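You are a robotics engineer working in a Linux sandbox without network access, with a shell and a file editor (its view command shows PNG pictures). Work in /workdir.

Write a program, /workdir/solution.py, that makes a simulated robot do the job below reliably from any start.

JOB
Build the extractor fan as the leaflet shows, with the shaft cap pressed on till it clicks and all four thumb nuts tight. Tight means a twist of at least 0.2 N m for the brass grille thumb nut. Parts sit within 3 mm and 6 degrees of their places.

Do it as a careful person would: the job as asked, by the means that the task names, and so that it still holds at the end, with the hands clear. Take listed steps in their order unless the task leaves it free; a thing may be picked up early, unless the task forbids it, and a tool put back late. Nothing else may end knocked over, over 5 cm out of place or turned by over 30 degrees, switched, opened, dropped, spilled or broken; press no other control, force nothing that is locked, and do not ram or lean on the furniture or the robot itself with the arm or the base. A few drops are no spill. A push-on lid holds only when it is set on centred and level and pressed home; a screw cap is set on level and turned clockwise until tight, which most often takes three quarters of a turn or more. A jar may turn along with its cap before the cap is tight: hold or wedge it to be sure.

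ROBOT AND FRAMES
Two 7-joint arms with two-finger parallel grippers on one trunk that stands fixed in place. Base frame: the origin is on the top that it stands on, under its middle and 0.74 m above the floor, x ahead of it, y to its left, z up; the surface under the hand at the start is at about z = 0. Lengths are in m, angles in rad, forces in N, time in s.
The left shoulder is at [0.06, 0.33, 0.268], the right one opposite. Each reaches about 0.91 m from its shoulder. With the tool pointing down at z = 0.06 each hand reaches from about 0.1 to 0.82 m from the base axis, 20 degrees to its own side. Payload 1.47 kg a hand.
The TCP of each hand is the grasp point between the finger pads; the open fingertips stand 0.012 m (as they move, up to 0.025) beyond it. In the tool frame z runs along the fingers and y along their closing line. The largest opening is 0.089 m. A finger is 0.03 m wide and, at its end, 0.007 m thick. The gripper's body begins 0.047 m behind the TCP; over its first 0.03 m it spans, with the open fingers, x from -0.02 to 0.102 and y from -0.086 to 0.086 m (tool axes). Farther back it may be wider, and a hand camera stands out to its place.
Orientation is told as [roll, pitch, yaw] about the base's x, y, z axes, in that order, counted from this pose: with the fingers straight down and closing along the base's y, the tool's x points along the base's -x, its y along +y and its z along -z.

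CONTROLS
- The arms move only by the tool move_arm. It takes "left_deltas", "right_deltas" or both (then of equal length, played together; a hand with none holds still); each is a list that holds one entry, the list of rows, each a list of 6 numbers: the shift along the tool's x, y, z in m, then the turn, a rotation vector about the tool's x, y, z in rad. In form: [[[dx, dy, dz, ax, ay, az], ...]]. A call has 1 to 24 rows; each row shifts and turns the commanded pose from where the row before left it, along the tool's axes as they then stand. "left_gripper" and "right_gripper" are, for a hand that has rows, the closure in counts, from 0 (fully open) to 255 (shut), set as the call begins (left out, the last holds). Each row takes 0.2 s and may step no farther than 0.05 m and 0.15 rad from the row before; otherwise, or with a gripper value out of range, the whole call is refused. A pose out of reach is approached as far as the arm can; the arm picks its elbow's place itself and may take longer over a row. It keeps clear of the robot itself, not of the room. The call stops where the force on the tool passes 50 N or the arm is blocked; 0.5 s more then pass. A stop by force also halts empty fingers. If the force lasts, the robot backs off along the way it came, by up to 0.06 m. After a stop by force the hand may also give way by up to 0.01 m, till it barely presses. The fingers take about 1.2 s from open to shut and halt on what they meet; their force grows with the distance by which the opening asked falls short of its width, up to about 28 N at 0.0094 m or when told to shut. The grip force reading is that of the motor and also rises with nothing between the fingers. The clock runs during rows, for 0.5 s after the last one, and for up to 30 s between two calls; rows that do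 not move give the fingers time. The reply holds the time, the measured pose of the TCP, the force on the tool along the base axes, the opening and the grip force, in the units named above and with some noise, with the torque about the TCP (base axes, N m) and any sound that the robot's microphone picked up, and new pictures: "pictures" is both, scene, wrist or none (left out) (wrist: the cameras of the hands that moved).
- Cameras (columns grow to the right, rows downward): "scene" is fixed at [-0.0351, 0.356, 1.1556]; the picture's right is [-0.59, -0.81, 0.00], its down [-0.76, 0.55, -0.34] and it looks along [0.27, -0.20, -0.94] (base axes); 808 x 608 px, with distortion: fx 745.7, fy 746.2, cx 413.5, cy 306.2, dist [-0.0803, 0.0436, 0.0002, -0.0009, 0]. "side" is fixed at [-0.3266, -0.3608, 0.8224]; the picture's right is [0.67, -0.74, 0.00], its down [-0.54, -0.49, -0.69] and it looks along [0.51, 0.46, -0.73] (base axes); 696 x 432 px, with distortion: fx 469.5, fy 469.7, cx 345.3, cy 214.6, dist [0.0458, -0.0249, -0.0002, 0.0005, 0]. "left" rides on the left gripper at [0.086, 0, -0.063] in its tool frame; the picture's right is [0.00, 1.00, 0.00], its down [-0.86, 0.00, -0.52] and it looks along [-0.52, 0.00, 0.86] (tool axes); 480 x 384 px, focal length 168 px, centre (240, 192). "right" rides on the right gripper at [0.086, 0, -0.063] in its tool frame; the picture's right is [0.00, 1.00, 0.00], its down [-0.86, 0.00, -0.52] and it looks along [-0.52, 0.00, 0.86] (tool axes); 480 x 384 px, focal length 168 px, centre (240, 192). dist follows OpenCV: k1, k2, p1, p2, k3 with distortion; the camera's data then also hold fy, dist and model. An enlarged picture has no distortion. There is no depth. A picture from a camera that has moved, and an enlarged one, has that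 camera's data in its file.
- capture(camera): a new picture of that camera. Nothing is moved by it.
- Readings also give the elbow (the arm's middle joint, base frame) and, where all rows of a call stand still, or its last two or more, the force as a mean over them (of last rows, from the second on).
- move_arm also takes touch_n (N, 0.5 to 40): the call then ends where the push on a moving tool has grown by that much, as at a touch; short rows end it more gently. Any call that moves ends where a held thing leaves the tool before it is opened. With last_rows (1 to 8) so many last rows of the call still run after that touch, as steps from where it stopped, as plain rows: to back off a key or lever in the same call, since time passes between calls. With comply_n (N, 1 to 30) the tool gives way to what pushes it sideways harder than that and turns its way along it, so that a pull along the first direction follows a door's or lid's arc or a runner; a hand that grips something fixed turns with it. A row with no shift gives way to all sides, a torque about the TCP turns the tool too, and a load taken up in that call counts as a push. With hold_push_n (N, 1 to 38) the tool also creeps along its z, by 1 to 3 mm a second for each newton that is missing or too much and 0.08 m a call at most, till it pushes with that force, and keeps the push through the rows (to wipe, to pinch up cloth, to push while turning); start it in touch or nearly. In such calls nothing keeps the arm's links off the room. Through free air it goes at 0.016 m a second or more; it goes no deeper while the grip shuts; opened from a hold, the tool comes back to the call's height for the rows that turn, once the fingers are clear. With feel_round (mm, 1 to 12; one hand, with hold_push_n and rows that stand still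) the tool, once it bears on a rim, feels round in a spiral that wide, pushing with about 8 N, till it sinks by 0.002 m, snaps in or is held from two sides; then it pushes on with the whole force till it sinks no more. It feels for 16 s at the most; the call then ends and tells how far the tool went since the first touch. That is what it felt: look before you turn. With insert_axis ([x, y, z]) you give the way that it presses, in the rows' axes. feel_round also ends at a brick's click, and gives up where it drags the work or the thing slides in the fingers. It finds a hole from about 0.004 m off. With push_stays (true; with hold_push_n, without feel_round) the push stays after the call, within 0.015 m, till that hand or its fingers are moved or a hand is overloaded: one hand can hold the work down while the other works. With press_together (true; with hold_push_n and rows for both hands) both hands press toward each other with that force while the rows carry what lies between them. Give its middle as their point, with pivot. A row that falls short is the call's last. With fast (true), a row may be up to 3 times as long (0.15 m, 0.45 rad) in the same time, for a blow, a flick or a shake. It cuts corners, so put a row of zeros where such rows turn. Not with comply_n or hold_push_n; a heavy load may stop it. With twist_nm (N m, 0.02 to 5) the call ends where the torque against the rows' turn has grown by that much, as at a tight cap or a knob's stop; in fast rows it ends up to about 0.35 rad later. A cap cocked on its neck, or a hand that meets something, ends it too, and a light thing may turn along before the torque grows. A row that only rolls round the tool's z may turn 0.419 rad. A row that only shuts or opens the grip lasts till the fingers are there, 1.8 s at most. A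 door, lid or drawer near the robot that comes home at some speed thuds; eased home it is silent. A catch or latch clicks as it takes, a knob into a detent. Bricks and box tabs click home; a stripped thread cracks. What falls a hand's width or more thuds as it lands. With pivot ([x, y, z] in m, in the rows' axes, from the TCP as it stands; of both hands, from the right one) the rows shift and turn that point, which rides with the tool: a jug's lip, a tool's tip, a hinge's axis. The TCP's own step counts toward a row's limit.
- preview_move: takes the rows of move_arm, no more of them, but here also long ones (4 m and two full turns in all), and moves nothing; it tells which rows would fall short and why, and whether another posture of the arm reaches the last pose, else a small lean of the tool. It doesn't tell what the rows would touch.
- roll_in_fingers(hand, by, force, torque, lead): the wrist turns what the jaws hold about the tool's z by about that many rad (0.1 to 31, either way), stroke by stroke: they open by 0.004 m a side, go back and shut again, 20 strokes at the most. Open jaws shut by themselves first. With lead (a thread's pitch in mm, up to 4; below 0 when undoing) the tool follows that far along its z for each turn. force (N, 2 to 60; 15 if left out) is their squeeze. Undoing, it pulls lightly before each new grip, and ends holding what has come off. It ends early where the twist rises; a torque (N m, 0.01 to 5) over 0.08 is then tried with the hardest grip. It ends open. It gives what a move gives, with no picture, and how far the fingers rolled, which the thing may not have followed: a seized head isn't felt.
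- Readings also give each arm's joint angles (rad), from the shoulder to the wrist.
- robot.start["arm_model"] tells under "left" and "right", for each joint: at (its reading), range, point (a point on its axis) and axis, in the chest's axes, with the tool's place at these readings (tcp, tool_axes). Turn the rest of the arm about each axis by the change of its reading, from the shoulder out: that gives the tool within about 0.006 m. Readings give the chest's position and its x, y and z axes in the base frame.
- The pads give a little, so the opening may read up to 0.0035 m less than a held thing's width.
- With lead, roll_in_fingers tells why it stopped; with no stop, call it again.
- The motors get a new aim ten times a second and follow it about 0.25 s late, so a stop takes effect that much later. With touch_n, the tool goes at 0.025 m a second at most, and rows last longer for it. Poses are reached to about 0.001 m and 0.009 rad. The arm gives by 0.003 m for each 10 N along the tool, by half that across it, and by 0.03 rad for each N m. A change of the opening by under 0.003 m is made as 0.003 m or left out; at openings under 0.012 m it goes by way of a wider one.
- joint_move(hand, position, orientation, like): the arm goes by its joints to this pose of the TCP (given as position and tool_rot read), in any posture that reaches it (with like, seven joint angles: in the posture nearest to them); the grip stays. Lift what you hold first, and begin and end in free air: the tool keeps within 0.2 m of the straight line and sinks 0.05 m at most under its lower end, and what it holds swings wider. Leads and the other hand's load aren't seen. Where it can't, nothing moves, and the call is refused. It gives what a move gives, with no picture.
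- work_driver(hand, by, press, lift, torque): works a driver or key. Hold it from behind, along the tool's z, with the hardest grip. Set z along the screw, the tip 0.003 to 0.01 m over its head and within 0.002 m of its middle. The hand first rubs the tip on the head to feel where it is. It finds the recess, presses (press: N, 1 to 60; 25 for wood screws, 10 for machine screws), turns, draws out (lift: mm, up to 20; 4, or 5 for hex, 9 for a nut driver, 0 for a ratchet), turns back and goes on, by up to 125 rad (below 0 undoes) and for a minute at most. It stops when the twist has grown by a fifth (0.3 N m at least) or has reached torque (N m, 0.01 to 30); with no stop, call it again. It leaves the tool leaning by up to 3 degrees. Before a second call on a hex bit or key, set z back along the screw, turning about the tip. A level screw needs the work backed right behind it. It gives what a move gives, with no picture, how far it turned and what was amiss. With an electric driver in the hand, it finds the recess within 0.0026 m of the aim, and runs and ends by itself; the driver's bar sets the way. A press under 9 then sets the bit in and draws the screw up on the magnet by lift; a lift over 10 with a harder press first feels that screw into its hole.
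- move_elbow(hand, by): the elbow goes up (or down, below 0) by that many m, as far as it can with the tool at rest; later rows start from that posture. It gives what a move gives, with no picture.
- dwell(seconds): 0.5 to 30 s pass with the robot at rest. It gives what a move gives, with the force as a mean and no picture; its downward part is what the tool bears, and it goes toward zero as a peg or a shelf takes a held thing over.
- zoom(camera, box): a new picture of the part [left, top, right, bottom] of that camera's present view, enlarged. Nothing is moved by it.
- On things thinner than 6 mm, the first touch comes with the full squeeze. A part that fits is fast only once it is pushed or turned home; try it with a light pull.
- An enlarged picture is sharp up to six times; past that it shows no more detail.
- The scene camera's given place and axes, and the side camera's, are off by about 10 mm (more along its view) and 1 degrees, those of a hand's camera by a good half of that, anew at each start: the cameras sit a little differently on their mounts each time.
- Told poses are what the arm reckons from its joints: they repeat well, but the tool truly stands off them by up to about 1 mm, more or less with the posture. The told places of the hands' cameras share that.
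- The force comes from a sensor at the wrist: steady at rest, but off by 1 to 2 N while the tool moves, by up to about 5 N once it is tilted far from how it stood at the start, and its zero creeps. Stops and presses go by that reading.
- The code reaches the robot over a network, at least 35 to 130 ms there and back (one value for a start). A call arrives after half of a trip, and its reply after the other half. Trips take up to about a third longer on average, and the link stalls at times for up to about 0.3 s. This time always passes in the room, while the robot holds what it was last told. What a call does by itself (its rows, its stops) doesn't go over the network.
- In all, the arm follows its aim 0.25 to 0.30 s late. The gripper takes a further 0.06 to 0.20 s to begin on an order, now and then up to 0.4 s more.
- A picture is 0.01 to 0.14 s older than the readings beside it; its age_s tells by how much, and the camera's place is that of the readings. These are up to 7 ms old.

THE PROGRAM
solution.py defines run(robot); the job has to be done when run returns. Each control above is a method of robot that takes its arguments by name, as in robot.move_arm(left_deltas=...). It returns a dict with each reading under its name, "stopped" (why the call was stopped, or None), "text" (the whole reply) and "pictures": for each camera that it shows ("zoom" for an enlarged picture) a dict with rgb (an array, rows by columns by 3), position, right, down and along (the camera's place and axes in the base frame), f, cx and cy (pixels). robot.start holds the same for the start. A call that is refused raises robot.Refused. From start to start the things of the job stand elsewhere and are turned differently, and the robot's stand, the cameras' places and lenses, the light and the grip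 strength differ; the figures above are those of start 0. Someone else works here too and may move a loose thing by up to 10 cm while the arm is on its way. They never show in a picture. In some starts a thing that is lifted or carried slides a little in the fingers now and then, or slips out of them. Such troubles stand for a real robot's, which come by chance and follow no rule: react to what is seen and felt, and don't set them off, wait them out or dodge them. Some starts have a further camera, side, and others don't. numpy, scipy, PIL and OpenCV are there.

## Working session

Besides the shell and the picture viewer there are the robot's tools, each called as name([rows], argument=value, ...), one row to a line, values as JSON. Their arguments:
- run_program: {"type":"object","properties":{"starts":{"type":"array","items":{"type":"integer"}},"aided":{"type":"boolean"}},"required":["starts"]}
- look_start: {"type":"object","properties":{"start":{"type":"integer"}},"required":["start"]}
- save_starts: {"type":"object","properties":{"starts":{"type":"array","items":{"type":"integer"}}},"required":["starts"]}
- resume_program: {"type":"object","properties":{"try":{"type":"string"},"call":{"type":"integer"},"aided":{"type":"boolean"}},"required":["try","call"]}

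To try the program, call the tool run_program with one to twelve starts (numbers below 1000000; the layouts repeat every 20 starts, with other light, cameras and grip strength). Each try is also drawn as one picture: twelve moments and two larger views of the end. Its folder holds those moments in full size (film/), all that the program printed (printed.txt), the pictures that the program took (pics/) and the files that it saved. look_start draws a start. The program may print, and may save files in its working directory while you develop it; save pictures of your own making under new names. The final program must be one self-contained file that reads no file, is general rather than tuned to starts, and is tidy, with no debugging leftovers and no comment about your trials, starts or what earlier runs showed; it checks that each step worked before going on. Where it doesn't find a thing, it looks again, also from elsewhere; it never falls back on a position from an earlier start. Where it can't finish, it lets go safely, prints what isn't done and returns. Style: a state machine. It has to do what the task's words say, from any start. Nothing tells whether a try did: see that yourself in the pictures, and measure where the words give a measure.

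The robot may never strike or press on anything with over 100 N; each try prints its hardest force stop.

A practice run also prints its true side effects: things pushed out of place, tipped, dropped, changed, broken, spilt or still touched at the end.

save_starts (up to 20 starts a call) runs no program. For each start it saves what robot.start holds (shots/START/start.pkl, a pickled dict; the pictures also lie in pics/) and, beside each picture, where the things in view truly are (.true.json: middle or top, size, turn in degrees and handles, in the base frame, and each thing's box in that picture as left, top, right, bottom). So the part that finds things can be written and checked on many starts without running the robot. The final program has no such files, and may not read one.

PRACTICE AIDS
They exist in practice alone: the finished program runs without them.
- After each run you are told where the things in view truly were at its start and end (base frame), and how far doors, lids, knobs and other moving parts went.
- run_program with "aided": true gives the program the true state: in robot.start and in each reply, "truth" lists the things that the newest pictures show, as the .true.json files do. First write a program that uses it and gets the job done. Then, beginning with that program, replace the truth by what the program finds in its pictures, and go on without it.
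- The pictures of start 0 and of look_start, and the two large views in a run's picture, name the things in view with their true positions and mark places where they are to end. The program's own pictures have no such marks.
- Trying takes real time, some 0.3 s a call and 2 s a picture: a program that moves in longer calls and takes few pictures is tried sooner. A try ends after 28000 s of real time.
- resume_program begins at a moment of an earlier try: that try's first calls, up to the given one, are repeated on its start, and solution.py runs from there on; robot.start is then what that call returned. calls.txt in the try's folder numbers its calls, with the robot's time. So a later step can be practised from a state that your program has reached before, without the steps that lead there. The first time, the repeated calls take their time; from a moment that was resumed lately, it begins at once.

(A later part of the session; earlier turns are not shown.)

```bash
cd /workdir; cat src/45_cell.py src/47_scout.py
```

```text
# ---------------------------------------------------------------- the bench and getting about on it

def are_apart(things, others):
    return all(a.gap(b, 0.05) > 0.04 for a in things for b in others)


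def overlap(a, b):
    """Whether two parts are in each other's place."""
    return norm(a.middle - b.middle) < min(a.kind.blot, b.kind.blot) or a.gap(b) < -0.003


def is_frame(thing):
    return thing.shape is FRAME_BULK


class Bench:
    """What is known to be where."""

    def __init__(self):
        self.frame, self.origin = None, Pose(0.3 * X)
        self.floor = [Thing(Shape(Box((0.15, -1, -0.04), (1, 1, 0.16))))]
        self.fixtures = [Thing(MAST)]
        self.loose = []
        self.fitted = []        # their poses count from the frame
        self.phantoms = []      # what looked like a part, but could not be gripped

    def lay_out(self, frame):
        self.frame = upright(flat(frame.p) + Z * MAT_TOP, wrap(frame.yaw, np.pi / 2))
        self.origin = upright(flat(frame.p), self.frame.yaw)
        self.floor = [Thing(Shape(solid), self.origin) for solid in (MAT, TOP)]
        self.fixtures = [Thing(MAST)] + [Thing(Shape(solid), self.origin)
                                         for solid in (LEAFLET, *WALLS)]

    def fan(self):
        if self.frame is None:
            return []
        return [Thing(FRAME_BULK, self.frame)] + [t.at(self.frame @ t.pose) for t in self.fitted]

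    def unfitted(self, kind):
        return kind.count - sum(thing.kind is kind for thing in self.fitted)

    def seat(self, kind):
        """The point where the next part of a kind belongs, counted from the frame."""
        if kind in PRESS_FITS:
            return flat(self.fitted[-1].pose.p) + Z * kind.seat
        return Z * kind.seat + (STUDS[-self.unfitted(kind)] if kind.count > 1 else 0)

    def lying(self, kind):
        return [thing for thing in self.loose if thing.kind is kind]

    def all_found(self, kind):
        return len(self.lying(kind)) >= self.unfitted(kind)

    def neighbours(self, things):
        return [other for other in self.loose
                if other not in things and least_gap([other], things, 0.05) < 0.05]

    def can_hold(self, thing):
        """Whether a loose part could be there: resting on something, and inside no other."""
        fan, blot = self.fan(), thing.kind.blot
        others = [part for part in fan + self.phantoms if part.kind is thing.kind]
        others += [part for part in self.loose if part.kind.blot > blot]
        return (thing.foot > -0.008 and not any(overlap(thing, other) for other in others)
                and least_gap([thing], self.floor + fan + others) < 0.006)

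    def note(self, thing):
        """Enters a loose part, in place of what it overlaps."""
        self.loose = [old for old in self.loose if not overlap(old, thing)] + [thing]

    def forget(self, thing):
        self.loose = [other for other in self.loose if other is not thing]

    def book(self, part):
        """Enters a part as fitted."""
        pose = self.frame.inv() @ part.pose
        self.fitted.append(part.at(upright(flat(pose.p) + Z * part.kind.seat, pose.yaw)))
        self.forget(part)
        self.loose = [other for other in self.loose if self.unfitted(other.kind)]

    def way_out(self, thing):
        """The shift that takes a part on the bench out from under whatever overhangs it."""
        def is_free(shift, margin):
            moved = thing.at(thing.pose.shifted(shift))
            return least_gap([moved], self.floor) > -0.002 and not any(
                other.hides(moved.middle + 100 * Z, moved.points, margin).any() for other in others)

        others = [other for other in self.fan() + self.loose if other is not thing]
        if thing.foot > MAT_TOP + 0.008 or thing.kind is SLEEVE or is_free(0.002 * Z, 0.0015):
            return None
        shifts = (d * heading(a) + 0.002 * Z for d in (0.012, 0.024, 0.04) for a in around(12))
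        return next((shift for shift in shifts if is_free(shift, 0.005)), None)

    def on_top(self, points):
        """Which of the points lie over the bench's top."""
        return (np.abs(self.origin.into(points)[..., :2]) < TOP.ends[1, :2] - 0.012).all(-1)

    def obstacles(self, but=None):
        loose = [thing for thing in self.loose if thing is not but]
        return self.floor + self.fixtures + self.fan() + loose


class Cell:
    """Both arms on the bench. One moves at a time, and the other makes way for it."""

    def __init__(self, robot):
        self.robot, self.bench = robot, Bench()
        self.arms = [Arm(robot, "left"), Arm(robot, "right")]
        self.active = self.arms[0]

    def other(self, arm):
        return self.arms[self.arms[0] is arm]

    def obstacles(self, arm, but=None):
        """What an arm has to keep clear of, even once the other has made way."""
        return self.bench.obstacles(but) + [self.other(arm).stand]

    def reach(self, arm, tools, obstacles, margin=0.0):
        """Postures along a run of straight moves that leave the links room, or None."""
        for posture in arm.postures(tools[0]):
            run = []
            for tool in tools:
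                posture = arm.follow(posture, tool)
                if posture is None or arm.link_room(posture, obstacles) < margin:
                    break
                run.append(posture)
            else:
                return run
        return None

    def travel(self, arm, posture, tool):
        """Takes an arm to a posture by its joints; tells whether there was a way."""
        route = arm.route(posture, self.obstacles(arm) + self.other(arm).bulk())
        for stop in route or ():
            before = arm.posture, arm.tool
            try:
                arm.swing(stop, tool if stop is route[-1] else arm.tool_at(stop))
            except self.robot.Refused:
                arm.refusals.append(tool)
                return False
            self.active = arm
            why = arm.stopped
            if why and LOST not in why:
                arm.refusals += [tool] * 4
                arm.swing(*before)
            if why:
                raise Setback(f"the {arm.hand} arm was stopped on its way: {why}")
        return route is not None

    def refuges(self, arm, things):
        """The postures in which an arm can rest clear of some things: (posture, tool)."""
        rolls = arm.posture[6], np.copysign(2, arm.posture[6])
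        postures = [folded(bearing, bend, roll) for bearing in np.arange(-1.75, 1.8, 0.35)
                    for bend in (1.5, 0.8) for roll in rolls]
        postures.sort(key=lambda posture: 2 * abs(posture[0] + 0.35) + norm(posture - arm.posture))
        obstacles = self.obstacles(arm)
        return ((posture, arm.tool_at(posture)) for posture in postures
                if are_apart(things, arm.bulk(posture)) and arm.room(posture, obstacles) > 0.012)

    def park(self, arm, things):
        refuges = itertools.islice(self.refuges(arm, things), 5)
        return any(self.travel(arm, *refuge) for refuge in refuges)

    def can_make_way(self, arm, run):
        """Whether the other arm can be clear of an arm's run."""
        idle, swept = self.other(arm), arm.swept(run)
        return are_apart(swept, idle.bulk()) or any(self.refuges(idle, swept))

    def go(self, arm, run, tool):
        """Takes an arm to the first posture of a run, with the other arm clear of all of it."""
        idle, swept = self.other(arm), arm.swept(run)
        if are_apart(swept, idle.bulk()) and self.travel(arm, run[0], tool):
            return True
        for backing_off in (False, True):
            if backing_off and not (any(self.refuges(idle, swept)) and self.park(arm, idle.bulk())):
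                break
            for posture, parked in itertools.islice(self.refuges(idle, swept), 4):
                if (arm.route(run[0], self.obstacles(arm) + idle.bulk(posture))
                        and self.travel(idle, posture, parked) and self.travel(arm, run[0], tool)):
                    return True
        return False

    def covers(self, but=None, looking=None):
        """What may hide things from a camera; looking is the arm that bears the camera."""
        covers = self.bench.fixtures + self.bench.fan() + self.bench.loose
        for arm in self.arms:
            covers += [arm.stand] + [thing for thing in arm.bulk()
                                     if arm is not looking or thing.shape is not CAMERA_CASE]
        return [thing for thing in covers if thing is not but]

    def view(self, arm, point=None, radius=None):
        return View(arm.picture(point, radius), arm.mount, self.covers(looking=arm), arm.gains)

    def visit(self, point, distance, shunned=()):
        """Brings a hand to where its camera sees a point, but not to a shunned pose."""
        def cost(choice):
            arm, tool, pitch = choice
            return (2 * pitch + 0.15 * arm.tool.turn_to(tool) + 0.3 * (arm is not self.active)
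                    + 3 * abs(norm(flat(tool.p - arm.shoulder)) - 0.35))

        choices = [(arm, Pose(point - distance * axes[:, 2], axes), pitch)
                   for arm in self.arms for pitch in (0, 0.4, 0.8) for yaw in around(12)
                   for axes in [pointing_down(yaw, pitch)]]
        for arm, tool, _ in sorted(choices, key=cost):
            eye, hand = (tool @ CAMERA).p, hand_at(tool, arm.opening)
            obstacles = self.obstacles(arm)
            sight = point + np.linspace(0.03, distance, 20)[:, None] * unit(eye - point)
            if (any(norm(eye - (pose @ CAMERA).p) < 0.08 for pose in shunned)
                    or min(thing.room(sight) for thing in obstacles + [arm.stand]) < 0.004
                    or least_gap(hand, obstacles + [arm.stand]) < 0.02
                    or least_gap(hand, [self.other(arm).stand], 0.09) < 0.08):
                continue
            run = self.reach(arm, [tool], obstacles, 0.005)
            if run and arm.bulk(run[0])[0].room(sight) > 0.01 and self.go(arm, run, tool):
                return arm
        return None

    def locate_frame(self):
        """Finds the frame roughly, in the first pictures or else in new ones."""
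        def views():
            for name, picture in self.robot.start["pictures"].items():
                arm = next((arm for arm in self.arms if arm.hand == name), None)
                yield View(picture, covers=self.covers(looking=arm))
            for y in (0.0, 0.2, -0.2):
                arm = self.visit(vec(0.3, y, 0.17), 0.17)
                if arm:
                    yield self.view(arm)
                yield View(self.robot.capture(camera="scene")["pictures"]["scene"],
                           covers=self.covers())

        for view in views():
            fit = find_frame(view)
            if fit.score > FRAME_SCORE and view.share_shown(fit.thing) > 0.5:
                return self.bench.lay_out(fit.thing.pose)
        raise Setback("the fan's frame is nowhere to be seen")

    def calibrate(self, arm):
        """Looks at the frame from all sides to learn where the hand's camera truly sits."""
        frame, sightings = self.bench.frame, []
        plans = []
        for i, yaw in enumerate(around(6)):
            tool = Pose(frame.p + Z * (0.21, 0.26)[i % 2] + 0.02 * heading(yaw), pointing_down(yaw))
            run = self.reach(arm, [tool], self.obstacles(arm))
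            if run and arm.room(run[0], self.obstacles(arm)) > 0.005:
                plans.append((run, tool))
        towards = -np.sign(arm.posture[6])
        for run, tool in sorted(plans, key=lambda plan: towards * plan[0][0][6]):
            if not self.go(arm, run, tool):
                continue
            view = self.view(arm, frame.p + Z * PLATE_TOP, 0.12).without(is_frame)
            fit = find_frame(view)
            if fit.score > FRAME_SCORE and norm(fit.thing.pose.p - frame.p) < 0.08:
                sightings.append((view, fit))
        if len(sightings) < 3:
            raise Setback(f"the {arm.hand} camera does not show the frame")
        mount, frame, miss = calibrate(sightings, arm.mount)
        if miss > 2.5:
            raise Setback(f"the {arm.hand} camera's pictures of the frame disagree")
        arm.mount = mount
        self.bench.lay_out(frame)
        floor = Patch(self.view(arm), self.bench.frame.p, 0.005, 0.25)
        points = self.bench.origin.into(floor.points[floor.seen])
        grey = np.exp(np.median(floor.log[floor.seen][MAT.distance(points - Z * 0.01) < -0.005], 0))
        arm.gains = grey.mean() / grey
# ---------------------------------------------------------------- keeping track of the parts

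FAN_LEVELS = MAT_TOP + vec(0.013, PLATE_TOP, 0.065, 0.1, 0.129)


class Scout(Cell):
    """A cell that finds the loose parts with its hand cameras."""

    def close_up(self, arm, thing):
        """An enlarged view of a loose part, or of where one may be."""
        view = self.view(arm, thing.middle, 1.3 * thing.shape.radius + 0.012)
        return view.without(lambda cover: cover.kind is thing.kind and overlap(cover, thing))

    def enter(self, view, fit):
        bench = self.bench
        thing = set_straight(view, right_way_round(view, fit), bench.floor, bench.fan(),
                             (0, MAT_TOP, *FAN_LEVELS))
        bench.note(thing)
        return thing

    def refit(self, arm, thing):
        """Looks closely at a known part; gives it as it lies now, or None if it is not there."""
        view = self.close_up(arm, thing)
        self.bench.forget(thing)
        fit = fit_part(view, thing, 0.002)
        plain = fit.score > 0.86 and view.share_shown(fit.thing) > 0.35
        if not plain and (fit.score < 0.8 or not is_there(view, fit)):
            seed = view.on_level(view.project(thing.middle), thing.foot)
            fit = recognise(view, thing.kind, seed)
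        return self.enter(view, fit) if fit else None

    def examine(self, arm, kind, seed, levels):
        """Looks closely at a patch of a part's colour, which may lie on any of the levels."""
        eye = (arm.tool @ CAMERA).p
        spots = [eye + (seed - eye) * (eye[2] - level) / (eye[2] - seed[2]) for level in levels]
        view = self.close_up(arm, kind.at(Pose(spots[0] - flat(kind.shape.centre))))
        fits = [fit for spot in spots for fit in [recognise(view, kind, spot)] if fit]
        fits = [fit for fit in fits if self.bench.can_hold(fit.thing)]
        return self.enter(view, max(fits, key=lambda fit: fit.score)) if fits else None

    def scan(self, arm, astray=None):
        """Updates the loose parts in a hand camera's view; astray may also lie on the fan."""
        bench, view = self.bench, self.view(arm)
        eye = view.camera.p
        sight = min(1.25 * eye[2], 0.36)
        for thing in bench.loose:
            alone = view.without(lambda cover: cover is thing)
            if (norm(flat(thing.middle - eye)) < sight and alone.share_shown(thing) > 0.8 and
                    Patch.of_part(alone, thing.middle, thing.kind).colour_share(thing) < 0.1):
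                self.refit(arm, thing)
        view.covers, fan = self.covers(looking=arm), bench.fan()
        bare = view.without(
            lambda cover: is_frame(cover) or cover.kind and cover not in bench.loose)
        floor = Patch(bare, flat(eye) + Z * MAT_TOP / 2, 0.002, sight)
        behind = [floor.behind(thing, 0.003) for thing in fan]
        on_fan = np.any(behind, axis=0) | floor.behind(Thing(FRAME, bench.frame))
        free = cv2.erode(floor.seen.astype(np.uint8), np.ones((3, 3))) > 0
        free &= bench.on_top(floor.points) & (norm(floor.points - floor.centre, axis=2) < sight)
        for kind in sorted(LEAFLET_ORDER, key=lambda kind: -kind.blot):
            areas = [(free & ~on_fan, [MAT_TOP / 2])] if bench.unfitted(kind) else []
            if kind is astray:
                alike = [cells for thing, cells in zip(fan, behind)
                         if thing.kind and thing.kind.colour == kind.colour]
                areas.append((floor.seen & on_fan & ~np.any(alike, axis=0), FAN_LEVELS))
            for area, levels in areas:
                for seed in floor.seeds(kind, area)[:8]:
                    if not any(thing.hides(eye, seed[None], 0.003)[0] for thing in bench.loose):
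                        self.examine(arm, kind, seed, levels)
        return lambda points: view.shows(points) & (norm(flat(points - eye), axis=1) < 0.85 * sight)

    def search(self, done, near, astray=None, looks=24):
        """Looks over the bench, from a point outwards, till done() holds; tells if it does."""
        grid = np.stack(np.meshgrid(np.arange(-0.33, 0.3, 0.025), np.arange(-0.6, 0.61, 0.025),
                                    [MAT_TOP]), -1).reshape(-1, 3)
        spots = self.bench.origin.out(grid)
        for thing in self.bench.fixtures + [arm.stand for arm in self.arms]:
            spots = spots[thing.shape.distance(thing.pose.into(spots)) > 0.015]
        hope = np.exp(-norm(flat(spots - near), axis=1) / 0.25)
        apart, used = cdist(spots, spots), []
        for _ in range(looks):
            if done():
                break
            best = np.argmax(np.exp(-(apart / 0.12) ** 2) @ hope * hope)
            arm = self.visit(spots[best], 0.25, used)
            if arm:
                used.append(arm.tool)
                shows = self.scan(arm, astray)
                hope[np.all([shows(spots + 0.015 * d) for d in (X, Y, -X, -Y)], 0)] *= 0.03
            hope[apart[best] < 0.04] *= 0.3
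        return done()

    def survey(self, arm):
        return self.view(arm, self.bench.frame.p + Z * 0.08, 0.13)

    def locate_fan(self, views):
        """Updates where the frame stands, as it has some play, and where the shaft is."""
        def fit_from(pose, kind, reach, free):
            thing = kind.at(pose.shifted(Z * kind.seat)) if kind else Thing(FRAME, pose)
            plain = [view.without(lambda cover: cover.kind is kind if kind else is_frame(cover))
                     for view in views]
            return fit_edges(plain, thing, free, reach)

        def level(pose):
            return upright(flat(pose.p) + Z * MAT_TOP, pose.yaw)

        bench = self.bench
        guide = None if bench.unfitted(GRILLE) else GRILLE      # it hides most of the frame
        play = leeway((0.0015, 0.0015, 0.0007), (0, 0, 0.015))
        fit = max((fit_from(level(pose), guide, reach, play)
                   for pose, reach in ((bench.frame, 0.002), (bench.origin, 0.0035))),
                  key=lambda fit: fit.score)
        if fit.score > 0.5 and guide:
            bench.frame = fit.thing.pose.shifted(-Z * GRILLE.seat)
            fit = fit_from(bench.frame, None, 0.0008, leeway((0.0004, 0.0004, 0), (0, 0, 0.003)))
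        if fit.score > 0.5:
            bench.frame = fit.thing.pose
        if bench.fitted and bench.fitted[-1].kind in (MOTOR, IMPELLER):
            host = bench.fan()[-1]
            fit = fit_edges([view.without(lambda cover: cover.kind is host.kind) for view in views],
                            host, leeway((0.001, 0.001, 0), (0, 0, 0.03)), 0.002)
            if fit.score > 0.5:
                bench.fitted[-1] = host.at(bench.frame.inv() @ fit.thing.pose)

    def see_on_fan(self, arm, guesses):
        """Looks for a part at about one of some poses on the fan; gives it as it is, or None."""
        kind, point = guesses[0].kind, (guesses[0].middle + guesses[-1].middle) / 2
        for stale in self.bench.lying(kind):
            if norm(flat(stale.middle - point)) < 0.01:
                self.bench.forget(stale)
        spread = norm(point - guesses[0].middle)
        view = self.view(arm, point, 1.3 * kind.shape.radius + 0.012 + spread)
        plain = view.without(lambda cover: is_frame(cover) and kind.count == 1)
        free = leeway((0.001, 0.001, 0.002), (0.02, 0.02, 0.06))
        fit = max((fit_edges([plain], guess, free, 0.003) for guess in guesses),
                  key=lambda fit: fit.score)
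        if fit.score < kind.score - 0.12:
            return None
        views = [self.survey(arm), view]
        for view in views:
            view.covers.append(fit.thing)
        self.locate_fan(views)
        return fit.thing
```

```bash
cd /workdir; cat src/48_plan.py; cat src/20_parts.py
```

```text
# ---------------------------------------------------------------- planning how to handle a part

Plan = namedtuple("Plan", "arm tools run opening")      # tool poses in a row, and their postures
Pick = namedtuple("Pick", Plan._fields + ("thing", "load", "direct"))   # direct: fit it as taken

CARRY = STUD_TIP + 0.03             # the height above the frame at which parts are carried
CLEAR = MAT_TOP + CARRY + 0.035     # a height of the TCP from which the arm is free to travel
HOVER = 0.1             # the distances from a grip at which the hand stops to look
NEAR = 0.025
STRAIGHT = 0.31         # the greatest pitch of a grip in which a part is fitted
SHIFTS = (0, 0.006, -0.006, 0.011, -0.011)      # of a part across the pads
DRAG = 0.05
ROLL_STEP = 0.25
NUT_OPENING = 0.034
UPRIGHT, ON_SIDE, ANYHOW = 0, 4, 8      # the costs of the ways to put a part down


def best_first(trials, patience=6000):
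    """Follows up the cheapest of some (cost, trial) pairs, and yields the plans that come of it.

    A trial is a generator: it yields the further costs that it meets, and returns a plan or None.
    """
    heap = [(cost, i, trial) for i, (cost, trial) in enumerate(trials)]
    heapq.heapify(heap)
    while heap and patience:
        patience -= 1
        cost, i, trial = heapq.heappop(heap)
        try:
            heapq.heappush(heap, (cost + next(trial), i, trial))
        except StopIteration as end:
            if end.value:
                yield end.value


def hand_gap(tools, opening, obstacles, needed):
    """The room that a hand has at some poses; the search ends once it is less than needed."""
    least = 0.01
    for tool in tools:
        for thing, other in itertools.product(hand_at(tool, opening), obstacles):
            least = min(least, thing.gap(other, 0.01))
            if least < needed:
                return least
    return least


def path_of(tools):
    """Poses along straight moves through some poses, the lowest first."""
    return sorted((a.towards(b, share) for a, b in zip(tools, tools[1:])
                   for share in np.linspace(0, 1, 2 + int(norm(a.p - b.p) / 0.025))),
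                  key=lambda tool: tool.p[2])


def backed(tool, distance):
    return tool.shifted(-distance * tool.axis)


def grasps(thing):
    """The ways to point the fingers at a part: (the part, either end up; tool axes; pitch)."""
    kind = thing.kind
    ends = [thing]
    if kind.either_end and thing.pose.tilt > 0.8:
        ends.append(thing.at(thing.pose.turned(np.pi * thing.pose.R[:, 0], thing.middle)))
    for part in ends:
        slope = (Z if part.pose.tilt > 0.03 else X) @ part.pose.R
        yaws = around(kind.sides or 24) + (np.pi / 2 if kind.sides else np.arctan2(*slope[1::-1]))
        for yaw, pitch in itertools.product(yaws, wrap(around(42))):
            axes = part.pose.R @ pointing_down(yaw, pitch)
            if axes[2, 2] < -0.25 and axes[2, 0] > -0.65 and abs(axes[2, 1]) < 0.5:
                yield part, axes, pitch


def rests(load):
    """The ways to put a held part down: (cost, the tool's pose counted from the spot)."""
    kind, axis = load.kind, TOOL_DOWN @ load.pose.axis
    level = -np.arctan2(axis[0], axis[2])
    ways = [(UPRIGHT + 4 * abs(lean), level + lean) for lean in (0, 0.15, -0.15, 0.3, -0.3)
            if abs(lean) <= kind.settles]
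    if np.pi / 2 in kind.leans:
        ways += [(ON_SIDE + 4 * abs(lean), level + lean + side) for lean in (0, 0.15, -0.15)
                 for side in (np.pi / 2, -np.pi / 2)]
    for cost, pitch in ways + [(ANYHOW, 0)]:
        tool = Pose(R=pointing_down(0, pitch))
        *hand, part = hand_at(tool, kind.width, load)
        drop = max(0, part.foot + 0.0015 - min(thing.foot for thing in hand))
        if drop < 0.007 or cost == ANYHOW:
            yield cost + 300 * drop, tool.shifted(Z * (drop - part.foot) - flat(part.middle))


class Planner(Scout):
    """A cell that works out how to pick, put down, fit and turn the parts."""

    def __init__(self, robot):
        super().__init__(robot)
        self.failed = []        # the tool poses of grips that did not work

    def effort(self, arm, tool):
        """The cost of taking an arm's tool to a pose."""
        own, other = (norm(flat(tool.p - a.shoulder)) for a in (arm, self.other(arm)))
        return (0.2 * (arm is not self.active) + 0.5 * norm(tool.p - arm.tool.p)
                + 0.08 * norm(tool.R - arm.tool.R)
                + 4 * max(0, abs(own - 0.4) - 0.15) + 5 * max(0, 0.28 - other)
                + np.interp(arm.crowding(tool), (0, 0.003, 0.1), (0, 5, 25))
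                + 2 * likeness(tool, arm.refusals + self.failed))

    def fit_fingers(self, arm, tools, kind, but=None):
        """The opening with which a hand can pass through some poses, and its cost; or None.

        At the lowest of them the fingers open or shut on a part.
        """
        floor, lowest = self.bench.floor, min(tools, key=lambda tool: tool.p[2])
        if hand_gap([lowest], kind.width, floor, 0.0011) < 0.0011:
            return None
        near = [thing for thing in self.obstacles(arm, but) + [arm.stand]
                if thing not in floor and thing.room(lowest.p[None], 0, 0.4) < 0.4]
        for spare in (0.012, 0.006):
            opening = kind.width + spare
            gap = hand_gap(path_of(tools), opening, near, 0.002)
            if gap >= 0.002 and hand_gap([lowest], opening, floor, 0.0011) >= 0.0011:
                return opening, 150 * (0.01 - gap) + 100 * (0.012 - spare)
        return None

    def share_hidden(self, thing, tool):
        """How much of a part other things hide from a hand's camera, on its way in to a pose."""
        points = thing.points[::1 + len(thing.points) // 30]
        others = [other for other in self.bench.fan() + self.bench.loose if other is not thing]
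        eyes = [(backed(tool, distance) @ CAMERA).p for distance in (HOVER, NEAR)]
        return max(np.any([other.hides(eye, points) for other in others], 0).mean() for eye in eyes)

    def workable(self, arm, tools, but=None):
        """The postures for some straight moves, if the other arm can make way for them."""
        run = self.reach(arm, tools, self.obstacles(arm, but))
        return run if run and self.can_make_way(arm, run) else None

    def try_carrying(self, arm, tools, load, but):
        """The trial of straight moves that end where a held part is let go."""
        others = [thing for thing in self.bench.loose if thing is not but]
        fingers = self.fit_fingers(arm, tools, load.kind, but)
        carried = [load.at(tool @ load.pose) for tool in path_of(tools)]
        if not fingers or least_gap(carried, others) < 0.001:
            return None
        opening, cost = fingers
        yield cost
        run = self.workable(arm, tools, but)
        return run and Plan(arm, tools, run, opening)

    def picks(self, things, aside=False):
        """The ways to take one of some loose parts, to fit it or just to put it aside."""
        def trials():
            for thing in things:
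                kind, shift = thing.kind, self.bench.way_out(thing)
                lift = Z * max(MAT_TOP + CARRY - thing.foot, 0.03)
                ways_up[thing] = [lift] if shift is None else [shift, flat(shift) + lift]
                depths = dict.fromkeys((kind.pinch - kind.tips, 0.0035, 0.001))
                for (part, axes, pitch), arm in itertools.product(grasps(thing), self.arms):
                    pinch = part.pose.out(Z * kind.pinch)
                    direct = abs(pitch) < STRAIGHT and not aside
                    cost = (self.effort(arm, backed(Pose(pinch, axes), 0.02))
                            + 1.5 * (1 + axes[2, 2]) + min(3 * abs(pitch), 3) + 3 * (not direct))
                    settled = []
                    for (i, depth), along in itertools.product(enumerate(depths), SHIFTS):
                        offset = (along, 0, depth - fingertip(kind.width))
                        yield (cost + 100 * abs(along) + 0.7 * i,
                               trial(arm, thing, part, pinch, axes, offset, direct, settled))

        def trial(arm, thing, part, pinch, axes, offset, direct, settled):
            if settled:
                return None
            tool = Pose(pinch + axes @ offset, axes)
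            load = part.at(tool.inv() @ part.pose)
            tools = [backed(tool, HOVER), tool, *map(tool.shifted, ways_up[thing])]
            fingers = self.fit_fingers(arm, tools, thing.kind, thing)
            if not fingers or hand_gap([tool], fingers[0], [thing], 0.0015) < 0.0015:
                return None
            rest = min(cost for cost, _ in rests(load))
            yield fingers[1] + (0 if direct else rest) + 5 * self.share_hidden(thing, tool)
            run = not settled and self.workable(arm, tools, thing)
            if not run:
                settled.append(tool)
                return None
            if direct and not any(self.fittings(arm, load, thing)):
                direct = False
                yield 3 + rest
            if direct or rest < ANYHOW and any(self.set_downs(arm, load, thing)):
                settled.append(tool)
                return Pick(arm, tools, run, fingers[0], thing, load, direct)
            return None

        ways_up = {}
        return best_first(trials(), 15000)

    def ways_clear(self, thing):
        """The shifts along the bench that give a loose part more room: (cost, shift)."""
        floor, arm = self.bench.floor, self.active
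        others = self.obstacles(arm, thing) + [arm.stand]
        if thing.foot > MAT_TOP + 0.008 or thing.kind is SLEEVE and thing.pose.tilt < 1:
            return
        for shift in DRAG * np.array([heading(a) for a in around(16)]):
            path = [thing.at(thing.pose.shifted(shift * share + Z * 0.002))
                    for share in np.linspace(0.15, 1, 6)]
            end = path[-1]
            if least_gap(path, others) > -0.001 and self.bench.on_top(end.points).all():
                room = least_gap([end], [other for other in others if other not in floor], 0.04)
                yield (100 * (0.04 - room + end.gap(floor[0]))
                       + 50 * arm.crowding(Pose(end.middle, TOOL_DOWN))), shift

    def drags(self, things):
        """The ways to draw one of some parts to more room, under the shut fingertips."""
        def trials():
            leans = [0 * Z] + [lean * heading(a) for lean in (0.15, 0.3) for a in around(8)]
            for thing in things:
                ways = list(self.ways_clear(thing))
                top = flat(thing.middle) + Z * thing.points[:, 2].max()
                if not ways:
                    continue
                for lean, yaw, arm in itertools.product(leans, around(8), self.arms):
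                    axes = turn(lean) @ pointing_down(yaw)
                    cost = self.effort(arm, Pose(top, axes)) + 6 * norm(lean)
                    for x, y in itertools.product((0, 0.011, -0.011), (0, 0.005, -0.005)):
                        start = Pose(top - axes @ (x, y, fingertip(0)), axes)
                        yield cost + 60 * abs(x) + 150 * abs(y), trial(arm, thing, start, ways)

        def trial(arm, thing, start, ways):
            others = self.obstacles(arm, thing) + [arm.stand]
            if hand_gap(path_of([backed(start, HOVER), start]), 0, others, 0.001) < 0.001:
                return None
            for cost, shift in sorted(ways, key=lambda way: way[0] - 100 * way[1] @ start.axis):
                end = start.shifted(shift)
                tools = [backed(start, HOVER), start, end, backed(end, HOVER)]
                if hand_gap(path_of(tools[1:]), 0, others, 0.001) >= 0.001:
                    yield cost + 3 * self.share_hidden(thing, start)
                    run = self.workable(arm, tools, thing)
                    return run and Pick(arm, tools, run, 0.0, thing, None, False)
            return None

        return best_first(trials())

    def set_downs(self, arm, load, but=None):
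        """The ways to put a held part down on a free spot of the mat."""
        bench, radius = self.bench, load.shape.radius
        low, high = MAT.ends[:, :2] + vec(1, -1)[:, None] * (radius + 0.01)
        spots = bench.origin.out([(x, y, MAT_TOP) for x in np.arange(low[0], high[0], 0.04)
                                  for y in np.arange(low[1], high[1], 0.04)])
        others = [thing for thing in self.obstacles(arm, but) + [arm.stand]
                  if thing not in bench.floor]
        ways = sorted(rests(load), key=lambda way: way[0])[:4]

        def trials():
            for spot in spots:
                room = min(thing.room(spot[None] + Z * 0.01, radius, 0.07) for thing in others)
                if room <= 0.005:
                    continue
                awkward = 3 * abs(norm(flat(spot - arm.shoulder)) - 0.4)
                for (cost, rest), yaw in itertools.product(ways, around(12)):
                    tool = upright(spot, yaw) @ rest
                    yield (cost + awkward + 30 * (0.07 - room) + self.effort(arm, tool),
                           self.try_carrying(arm, [tool.shifted(Z * 0.12), tool], load, but))

        return best_first(trials(), 300)

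    def over_seat(self, load, spin, height):
        """The tool's pose that holds a part over its seat, at a height above the frame."""
        place = upright(flat(self.bench.seat(load.kind)) + Z * height, spin)
        return self.bench.frame @ place @ load.pose.inv()

    def fittings(self, arm, load, but=None):
        """The ways to bring a held part to its seat: from a look-out, over it, and down."""
        kind = load.kind

        def trials():
            for spin in around(kind.sides or 12):
                high, low = (self.over_seat(load, spin, z) for z in (CARRY, kind.seat + kind.short))
                tools = [high.shifted(-0.05 * flat(high.R[:, 0])), high, low]
                yield (max(self.effort(arm, tool) for tool in tools[:2]),
                       self.try_carrying(arm, tools, load, but))

        return best_first(trials())

    def sweep(self, arm, posture, way, nut):
        """The postures through which a hand on a nut is free to roll one way about its z."""
        tool, obstacles, run = arm.tool_at(posture), self.obstacles(arm, nut), []
        while len(run) * ROLL_STEP < 5.9:
            tool = tool @ Pose(R=turn(Z * way * ROLL_STEP))
            posture = arm.follow(posture, tool)
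            if (not arm.allows(posture, 0.22) or arm.link_room(posture, obstacles) < 0
                    or arm.crowding(tool) > 0 or any(are_alike(tool, no) for no in arm.refusals)
                    or hand_gap([tool], NUT_OPENING, obstacles + [arm.stand], 0.002) < 0.002):
                break
            run.append(posture)
        return run

    def descents(self, thing, point, opening):
        """The ways to bring the fingertips straight down to a point at a part on the fan."""
        def trial(arm, tool):
            tools = [Pose(flat(tool.p) + Z * CLEAR, tool.R), tool]
            run = self.workable(arm, tools, thing)
            if not run or hand_gap(tools[:1], opening, self.obstacles(arm, thing), 0.008) < 0.008:
                return None
            if thing.kind is NUT:
                stroke = self.sweep(arm, run[-1], 1, thing) + self.sweep(arm, run[-1], -1, thing)
                yield max(0, 5.2 - len(stroke) * ROLL_STEP) / 2
                run = len(stroke) > 3 and self.can_make_way(arm, stroke) and run + stroke
            return run and Plan(arm, tools, run, opening)

        tools = [Pose(point + Z * fingertip(opening), pointing_down(yaw)) for yaw in around(12)]
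        return best_first((self.effort(arm, tool), trial(arm, tool))
                          for arm in self.arms for tool in tools)

    def set_out(self, plans, there=lambda plan: False):
        """Takes an arm to the start of the first plan that it can get to; gives that plan."""
        for plan in itertools.islice(plans, 24):
            arm = plan.arm
            if likeness(plan.tools[0], arm.refusals) > 3:
                continue
            if not arm.load and abs(arm.opening - plan.opening) > 0.002:
                arm.grip(plan.opening)
            if there(plan) or self.go(arm, plan.run, plan.tools[0]):
                return plan
        return None
# ---------------------------------------------------------------- the fan and the bench

STUDS = [vec(a, b, 0) * 0.058 for a, b in ((1, 1), (-1, -1), (-1, 1), (1, -1))]
MAT_TOP = 0.009
PLATE_TOP = 0.036       # this and all heights of the build count from the frame's underside
STUD_TIP = 0.142
SHAFT_TIP = 0.111
LEAD = 0.001            # of the studs' thread


@dataclass(eq=False)
class Kind:
    """One sort of part: its shape (main body first), its look, how it is held, where it goes."""

    name: str
    shape: Shape
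    colour: str
    blot: float             # radius of its patch of colour
    score: float            # the share of its outline that a picture must bear out
    leans: tuple            # the leans in which it may be found lying
    width: float            # across the fingers
    tips: float             # height of the fingertips on the part, in a straight grip
    pinch: float            # height of the middle of what the pads bear on
    seat: float             # its height in the finished fan
    entry: float            # its height where it first meets what it slips on to
    short: float = 0.0      # how far above its seat it is let go
    sides: int = 0          # the ways in which it can be gripped and fitted; 0 if it is round
    repeats: int = 0        # how often its look repeats in a turn; 0 if it is round
    count: int = 1
    gives: float = 0.0      # by how much the grip squashes it
    settles: float = 0.15   # the lean from which it falls back upright
    either_end: bool = False

    def at(self, pose):
        return Thing(self.shape, pose, self)

    def attitudes(self):
        """The ways in which it may lie, closely enough spaced for a fit to start from."""
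        step = np.clip(0.007 / self.shape.radius, 0.12, 0.4)
        yaws = [0]
        if self.repeats:
            yaws = around(1 + int(2 * np.pi / self.repeats / step)) / self.repeats
        return [turn(lean * heading(towards)) @ turn(Z * yaw) for lean in self.leans
                for towards in around(1 + int(2 * np.pi * np.sin(lean) / step)) for yaw in yaws]


def spoke(a):
    return Pose(R=turn(Z * a))


def blade(a):
    return Box((0.011, -0.0103, -0.0005), (0.047, 0.0103, 0.0005),
               Pose(Z * 0.007, turn(Z * (a - np.pi / 2)) @ turn(X * 0.387)))


FRAME = Shape(
    Box((-0.075, -0.075, PLATE_TOP - 0.004), (0.075, 0.075, PLATE_TOP)), Mouth(0.102, PLATE_TOP),
    *[Cylinder(0.006, PLATE_TOP, STUD_TIP - 0.0012, s, (False, False)) for s in STUDS],
    *[Mouth(0.0036, STUD_TIP, s) for s in STUDS])
FRAME_BULK = Shape(     # the plate, the duct under it, the jig's four blocks and the studs
    *[Box((0.051, -0.075, PLATE_TOP - 0.005), (0.075, 0.075, PLATE_TOP), spoke(a))
      for a in around(4)],
    *[Box((0.051, -0.02, 0), (0.06, 0.02, PLATE_TOP), spoke(a + np.pi / 4)) for a in around(4)],
    *[Box((0.051, -0.026, 0), (0.0885, 0.026, PLATE_TOP), spoke(a)) for a in around(4)],
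    *[Cylinder(0.006, PLATE_TOP, STUD_TIP, s) for s in STUDS])

ANY_LEAN = (0, 0.4, 0.8, 1.2, np.pi / 2, 2.2, np.pi)
FLAP = Kind(
    "flap", Shape(Cylinder(0.098, 0, 0.003),
                  Box((-0.0058, -0.0166, 0.003), (0.0058, 0.0166, 0.0202))),
    "red", blot=0.045, score=0.66, leans=(0,), width=0.012, tips=0.006, pinch=0.014,
    seat=0.010, entry=PLATE_TOP, sides=2, repeats=2)
GROMMET = Kind(
    "grommet", Shape(Cylinder(0.016, 0, 0.012), Mouth(0.007, 0), Mouth(0.007, 0.012)),
    "black", blot=0.008, score=0.78, leans=ANY_LEAN[:5], width=0.016, tips=0.0025, pinch=0.006,
    seat=PLATE_TOP, entry=STUD_TIP, short=0.045, count=4, gives=0.004, settles=0.45,
    either_end=True)
MOTOR = Kind(
    "motor", Shape(Cylinder(0.044, 0, 0.0366), Cylinder(0.038, 0.0366, 0.042, rims=(False, True)),
                   Cylinder(0.006, 0.042, 0.0738, rims=(False, False)), Mouth(0.0036, 0.075),
                   *[Box((0.02, -0.0048, 0.012), (0.075, 0.0048, 0.016), spoke(a + np.pi / 4))
                     for a in around(4)],
                   *[Cylinder(0.0172, 0.012, 0.016, s) for s in STUDS],
                   *[Mouth(0.0087, 0.016, s) for s in STUDS]),
    "blue", blot=0.022, score=0.62, leans=(0, 0.22), width=0.044, tips=0.019, pinch=0.029,
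    seat=PLATE_TOP, entry=STUD_TIP - 0.012, sides=4, repeats=4)
IMPELLER = Kind(
    "impeller", Shape(Cylinder(0.026, 0, 0.0262), Mouth(0.0078, 0), Mouth(0.0078, 0.0262),
                      *[blade(a) for a in around(7)]),
    "yellow", blot=0.038, score=0.7, leans=(0, np.pi), width=0.026, tips=0.016, pinch=0.021,
    seat=0.078, entry=SHAFT_TIP, short=0.024, repeats=7)
CAP = Kind(
    "cap", Shape(Cylinder(0.018, 0, 0.012), Dome(0.018, 0.012, 0.003), Mouth(0.007, 0)),
    "green", blot=0.009, score=0.74, leans=ANY_LEAN, width=0.018, tips=0.004, pinch=0.007,
    seat=0.105, entry=SHAFT_TIP, settles=0.4)
SLEEVE = Kind(
    "sleeve", Shape(Cylinder(0.013, 0, 0.072), Mouth(0.007, 0), Mouth(0.007, 0.072)),
    "cream", blot=0.007, score=0.78, leans=(0, np.pi / 2), width=0.013, tips=0.047, pinch=0.058,
    seat=0.052, entry=STUD_TIP, count=4, settles=0.0, either_end=True)
GRILLE = Kind(
    "grille", Shape(Box((-0.075, -0.075, 0), (0.075, 0.075, 0.005)),
                    Box((-0.0168, -0.0168, 0.005), (0.0168, 0.0168, 0.0195)),
                    *[Mouth(0.0078, 0.005, s) for s in STUDS]),
    "white", blot=0.07, score=0.68, leans=(0,), width=0.034, tips=0.007, pinch=0.013,
    seat=0.124, entry=STUD_TIP, sides=4, repeats=4)
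NUT = Kind(
    "nut", Shape(Cylinder(0.0254, 0.004, 0.014), Cylinder(0.014, 0, 0.004),
                 Mouth(0.007, 0), Mouth(0.0079, 0.014)),
    "yellow", blot=0.012, score=0.75, leans=ANY_LEAN, width=0.025, tips=0.004, pinch=0.009,
    seat=0.129, entry=STUD_TIP, short=0.006, count=4, settles=0.35)
LEAFLET_ORDER = (FLAP, GROMMET, MOTOR, IMPELLER, CAP, SLEEVE, GRILLE, NUT)
PRESS_FITS = (IMPELLER, CAP)
PEG = Shape(Cylinder(0.007, 0, 0.025))      # a sleeve stands on one

# The bench's fixtures, counted from the point of its top under the frame.
MAT = Box((-0.135, -0.39, -0.02), (0.195, 0.39, MAT_TOP))
TOP = Box((-0.405, -0.68, -0.04), (0.405, 0.68, 0))
WALLS = (Box((0.405, -1, -0.1), (0.7, 1, 1.5)), Box((-0.8, 0.687, -0.1), (0.5, 1, 1.5)),
         Box((-0.8, -1, -0.1), (0.5, -0.687, 1.5)))
LEAFLET = Box((0, -0.215, 0), (0.1, 0.215, 0.3), Pose(X * 0.21, turn(Y * 0.5)))
MAST = Shape(Cylinder(0.095, 0, 0.08), Box((-0.11, -0.028, 0.07), (0.065, 0.028, 0.115)),
             Box((-0.02, -0.02, 0), (0.02, 0.02, 1.0), Pose((-0.012, 0, 0.11), turn(Y * -0.25))))
```

```bash
cd /workdir; cat dev/lg.sh dev/st.sh dev/hook.py dev/drive.py; dev/st.sh 024_start1013 1900 8000 140 | head -120
```

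```text
#!/bin/bash
# lg.sh RUN FROM TO : log lines between two real times, compacted
awk -v a=$2 -v b=$3 '$1+0>=a && $1+0<=b' /workdir/runs/$1/log.txt | sed 's/head pan, tilt: \[[^]]*\]//; s/, / /g; s/  */ /g; s/stopped in row \([0-9]*\) ([a-z]* hand): the/STOP\1/; s/ q *$//; s/\b0\.\([0-9]\)/.\1/g' | cut -c1-${4:-190}
#!/bin/bash
# st.sh RUN [FROM TO]: states in short
awk -v a=${2:-0} -v b=${3:-99999} '$1+0>=a && $1+0<=b { if ($2=="==") { if ($3=="next_part") printf "\n"; else {k=($4!=last)?$4":":""; last=$4; printf "%s%s@%s ", k, substr($3,1,4), $1} } else if ($2=="PRINT") {printf "[%s] ", substr($0,index($0,"PRINT")+6,50)} }' /workdir/runs/$1/log.txt | cut -c1-${4:-420}; echo
# ---- dev hook: records calls of chosen functions for offline replay, and logs to a file
import pickle, time, sys, io, traceback
np.set_printoptions(precision=4,suppress=True,linewidth=200)
_G=globals(); _T0=time.time(); _LOG=open('log.txt','w'); _REC=open('rec.pkl','wb')
def L(*a): _LOG.write(' '.join(map(str,(f'{time.time()-_T0:5.0f}',*a)))+'\n'); _LOG.flush()
class _P(pickle.Pickler):
    def persistent_id(s,o):
        if isinstance(o,(Shape,Kind)):
            for k,v in _G.items():
                if v is o: return ('g',k)
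                if isinstance(v,Kind) and v.shape is o: return ('s',k)
        if isinstance(o,View):
            d={k:v for k,v in o.__dict__.items() if k not in('rgb','tone')}
            d['gains']=(cv2.GaussianBlur(o.rgb.astype('f4'),(0,0),0.8).sum((0,1))/o.tone.sum((0,1)))**-1
            return ('v',cv2.imencode('.jpg',o.rgb,[cv2.IMWRITE_JPEG_QUALITY,97,cv2.IMWRITE_JPEG_SAMPLING_FACTOR,cv2.IMWRITE_JPEG_SAMPLING_FACTOR_444])[1],d)
        if isinstance(o,tuple) and hasattr(o,'_fields'): return ('n',type(o).__name__,tuple(o))
        if isinstance(o,(Shape,Thing,Pose,Cylinder,Box,Dome,Mouth,Balls,Squashed)):
            return ('o',type(o).__name__,{k:v for k,v in o.__dict__.items() if not(k=='points' and isinstance(o,Thing))})
def rec(*o): _P(_REC).dump(o); _REC.flush()
def short(o):
    if isinstance(o,Thing): return f'{o.kind.name if o.kind else "thing"}{o.pose.p.round(4)} t{o.pose.tilt:.2f} y{o.pose.yaw:.2f}'
    if isinstance(o,Fit): return f'{short(o.thing)} s{o.score:.2f}'
    if isinstance(o,Kind): return o.name
    if isinstance(o,Arm): return o.hand
    if isinstance(o,Pose): return f'P{o.p.round(4)}'
    if isinstance(o,View): return 'v'
    if isinstance(o,(list,tuple)) and len(o)<5: return '('+', '.join(map(short,o))+')'
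    if isinstance(o,(float,np.floating)): return f'{o:.4f}'
    return str(o)[:60].replace('\n',' ')
def spy(owner,name,keep=False):
    f=_G[name] if owner is None else getattr(owner,name)
    def g(*a,**k):
        r=f(*a,**k); b=a if owner is None or owner is Arm else a[1:]
        L(' ',name,*map(short,b),'->',short(r))
        if keep: rec(name,b,r)
        return r
    _G.__setitem__(name,g) if owner is None else setattr(owner,name,g)
spy(None,'fit_held',True)
_rc=recognise
def recognise(v,k,seed):
    r=_rc(v,k,seed); who=sys._getframe(1).f_code.co_name
    if r or who=='refit': L('  recognise',k.name,seed,short(r),vs(r.thing) if r else '')
    if r or who=='refit' or k.colour not in('black','cream'): rec('recognise',(v,k,seed),r)
    return r
for _n in ('see_on_fan','refit'): spy(Scout,_n)
for _n in ('push','touch','roll','twist'): spy(Arm,_n)
_TRUTH=[[]]; _NOW=[0]; _N=[0]
_NAMES={'flap':'flap','motor':'motor','impeller':'impeller','grille':'fan grille','grommet':'grommet','sleeve':'sleeve','cap':'cap','nut':'nut'}
def vs(t):
    T=[x for x in _TRUTH[0] if _NAMES[t.kind.name] in x['name']]
    if not T: return 'no truth'
    x=min(T,key=lambda x:norm(t.middle-x['centre']))
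    return f"err{((t.middle-x['centre'])*1000).round(1)} tilt {np.degrees(t.pose.tilt):.0f}/{x['tilt']}"
class _Robot:
    def __init__(s,r): s.r=r; s.start=r.start; s.Refused=r.Refused
    def __getattr__(s,n):
        f=getattr(s.r,n)
        def g(**k):
            _N[0]+=1
            try: r=f(**k)
            except s.Refused as e: L('    REFUSED',n,str(e)[:200],{a:b for a,b in k.items() if 'deltas' not in a}); raise
            _NOW[0]=r.get('time',_NOW[0])
            if r.get('pictures') and 'truth' in r: _TRUTH[0]=r['truth']
            if n in('move_arm','joint_move'):
                h=k.get('hand') or ('left' if 'left_deltas' in k else 'right')
                extra=[l[:170] for l in r['text'].split('\n') if not l.startswith(('left_','right_','chest','time','head','left joints allow','right joints allow'))]
                L(f'    #{_N[0]} {_NOW[0]}',n[:2],h[0],r[h+'_position'],r[h+'_tool_rot'],'F',r[h+'_wrist_force'],'T',r[h+'_torque'][2],'w',r[h+'_width'],'q',np.round(r[h+'_joint angles'],1).tolist() if n[0]=='j' else '',*extra)
            return r
        return g
_fe=fit_edges; _KEEP=[None]
def fit_edges(views,guess,free,reach):
    r=_fe(views,guess,free,reach); who=sys._getframe(1).f_code.co_name
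    if who=='<genexpr>': who=sys._getframe(2).f_code.co_name
    if who in('grip','locate_fan','see_on_fan','fit_from'):
        L('  fit',who,short(r),'moved',((r.thing.middle-guess.middle)*1000).round(1),vs(r.thing) if guess.kind else ''); rec(who,(views,guess,free,reach),r)
    return r
class Job(Job):
    def sees_load(self,arm):
        old=arm.load.pose; r=super().sees_load(arm); new=arm.load.pose
        L('  in hand',bool(r),((new.p-old.p)*1000).round(1),np.degrees(turn_of(new.R@old.R.T)).round(1),vs(arm.held)); return r
def _wrap(n):
    f=getattr(Job,n)
    def g(self):
        L(f'== {n} {self.kind and self.kind.name} t={_NOW[0]} call={_N[0]}')
        try: r=f(self)
        except Exception as e: L('!! ',repr(e)); raise
        if n in('find','approach') and self.pick and self.pick.load:
            p=self.pick; L('  pick',p.arm.hand,short(p.thing),'pitch',round(angle(p.load.pose.axis,-Z),2),'pinch',(p.load.pose.out(Z*p.thing.kind.pinch)*1000).round(1),p.direct)
        if n=='next_part': rec('state',self.bench.frame,self.bench.loose,self.bench.fitted,self.bench.fixtures[5:],[(a.mount,a.gains) for a in self.arms])
        return r
    setattr(Job,n,g)
for _s in State:
    if _s is not State.DONE: _wrap(_s.name.lower())
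_print=print
def print(*a): L('PRINT',*a); _print(f'[{_NOW[0]:.0f}]',*[str(x)[:110] for x in a])
def run(robot):
    try: Job(_Robot(robot)).run()
    except Exception: L(traceback.format_exc()); _print(traceback.format_exc()[-700:])
    _print('real',round(time.time()-_T0),'sim',_NOW[0])
sleeve:chec@1944 [CHECK: the sleeve is not in its place] reco@1984 find@1991 appr@2070 grip@2076 fit@2100 [FIT: the left arm was stopped on 
find@2440 appr@2604 appr@2608 grip@2610 set_@2637 find@2669 appr@2674 grip@2675 fit@2685 chec@2943 [CHECK: the sleeve sits askew] find@2943 
grille:find@4664 appr@4667 grip@4668 fit@4682 chec@4794 
nut:find@4795 appr@4804 grip@4806 fit@4822 chec@4937 scre@4938 chec@5669 
find@5675 appr@5698 grip@5700 fit@5716 chec@5789 scre@5790 chec@6208 
find@6209 appr@6220 grip@6224 fit@6239 chec@6313 scre@6314 chec@7637 
find@7646 appr@7658 grip@7662 fit@7679 chec@7707 [CHECK: the nut sits askew] find@7708 appr@7710 grip@7712 fit@7739 [FIT: the nut has slid i
```

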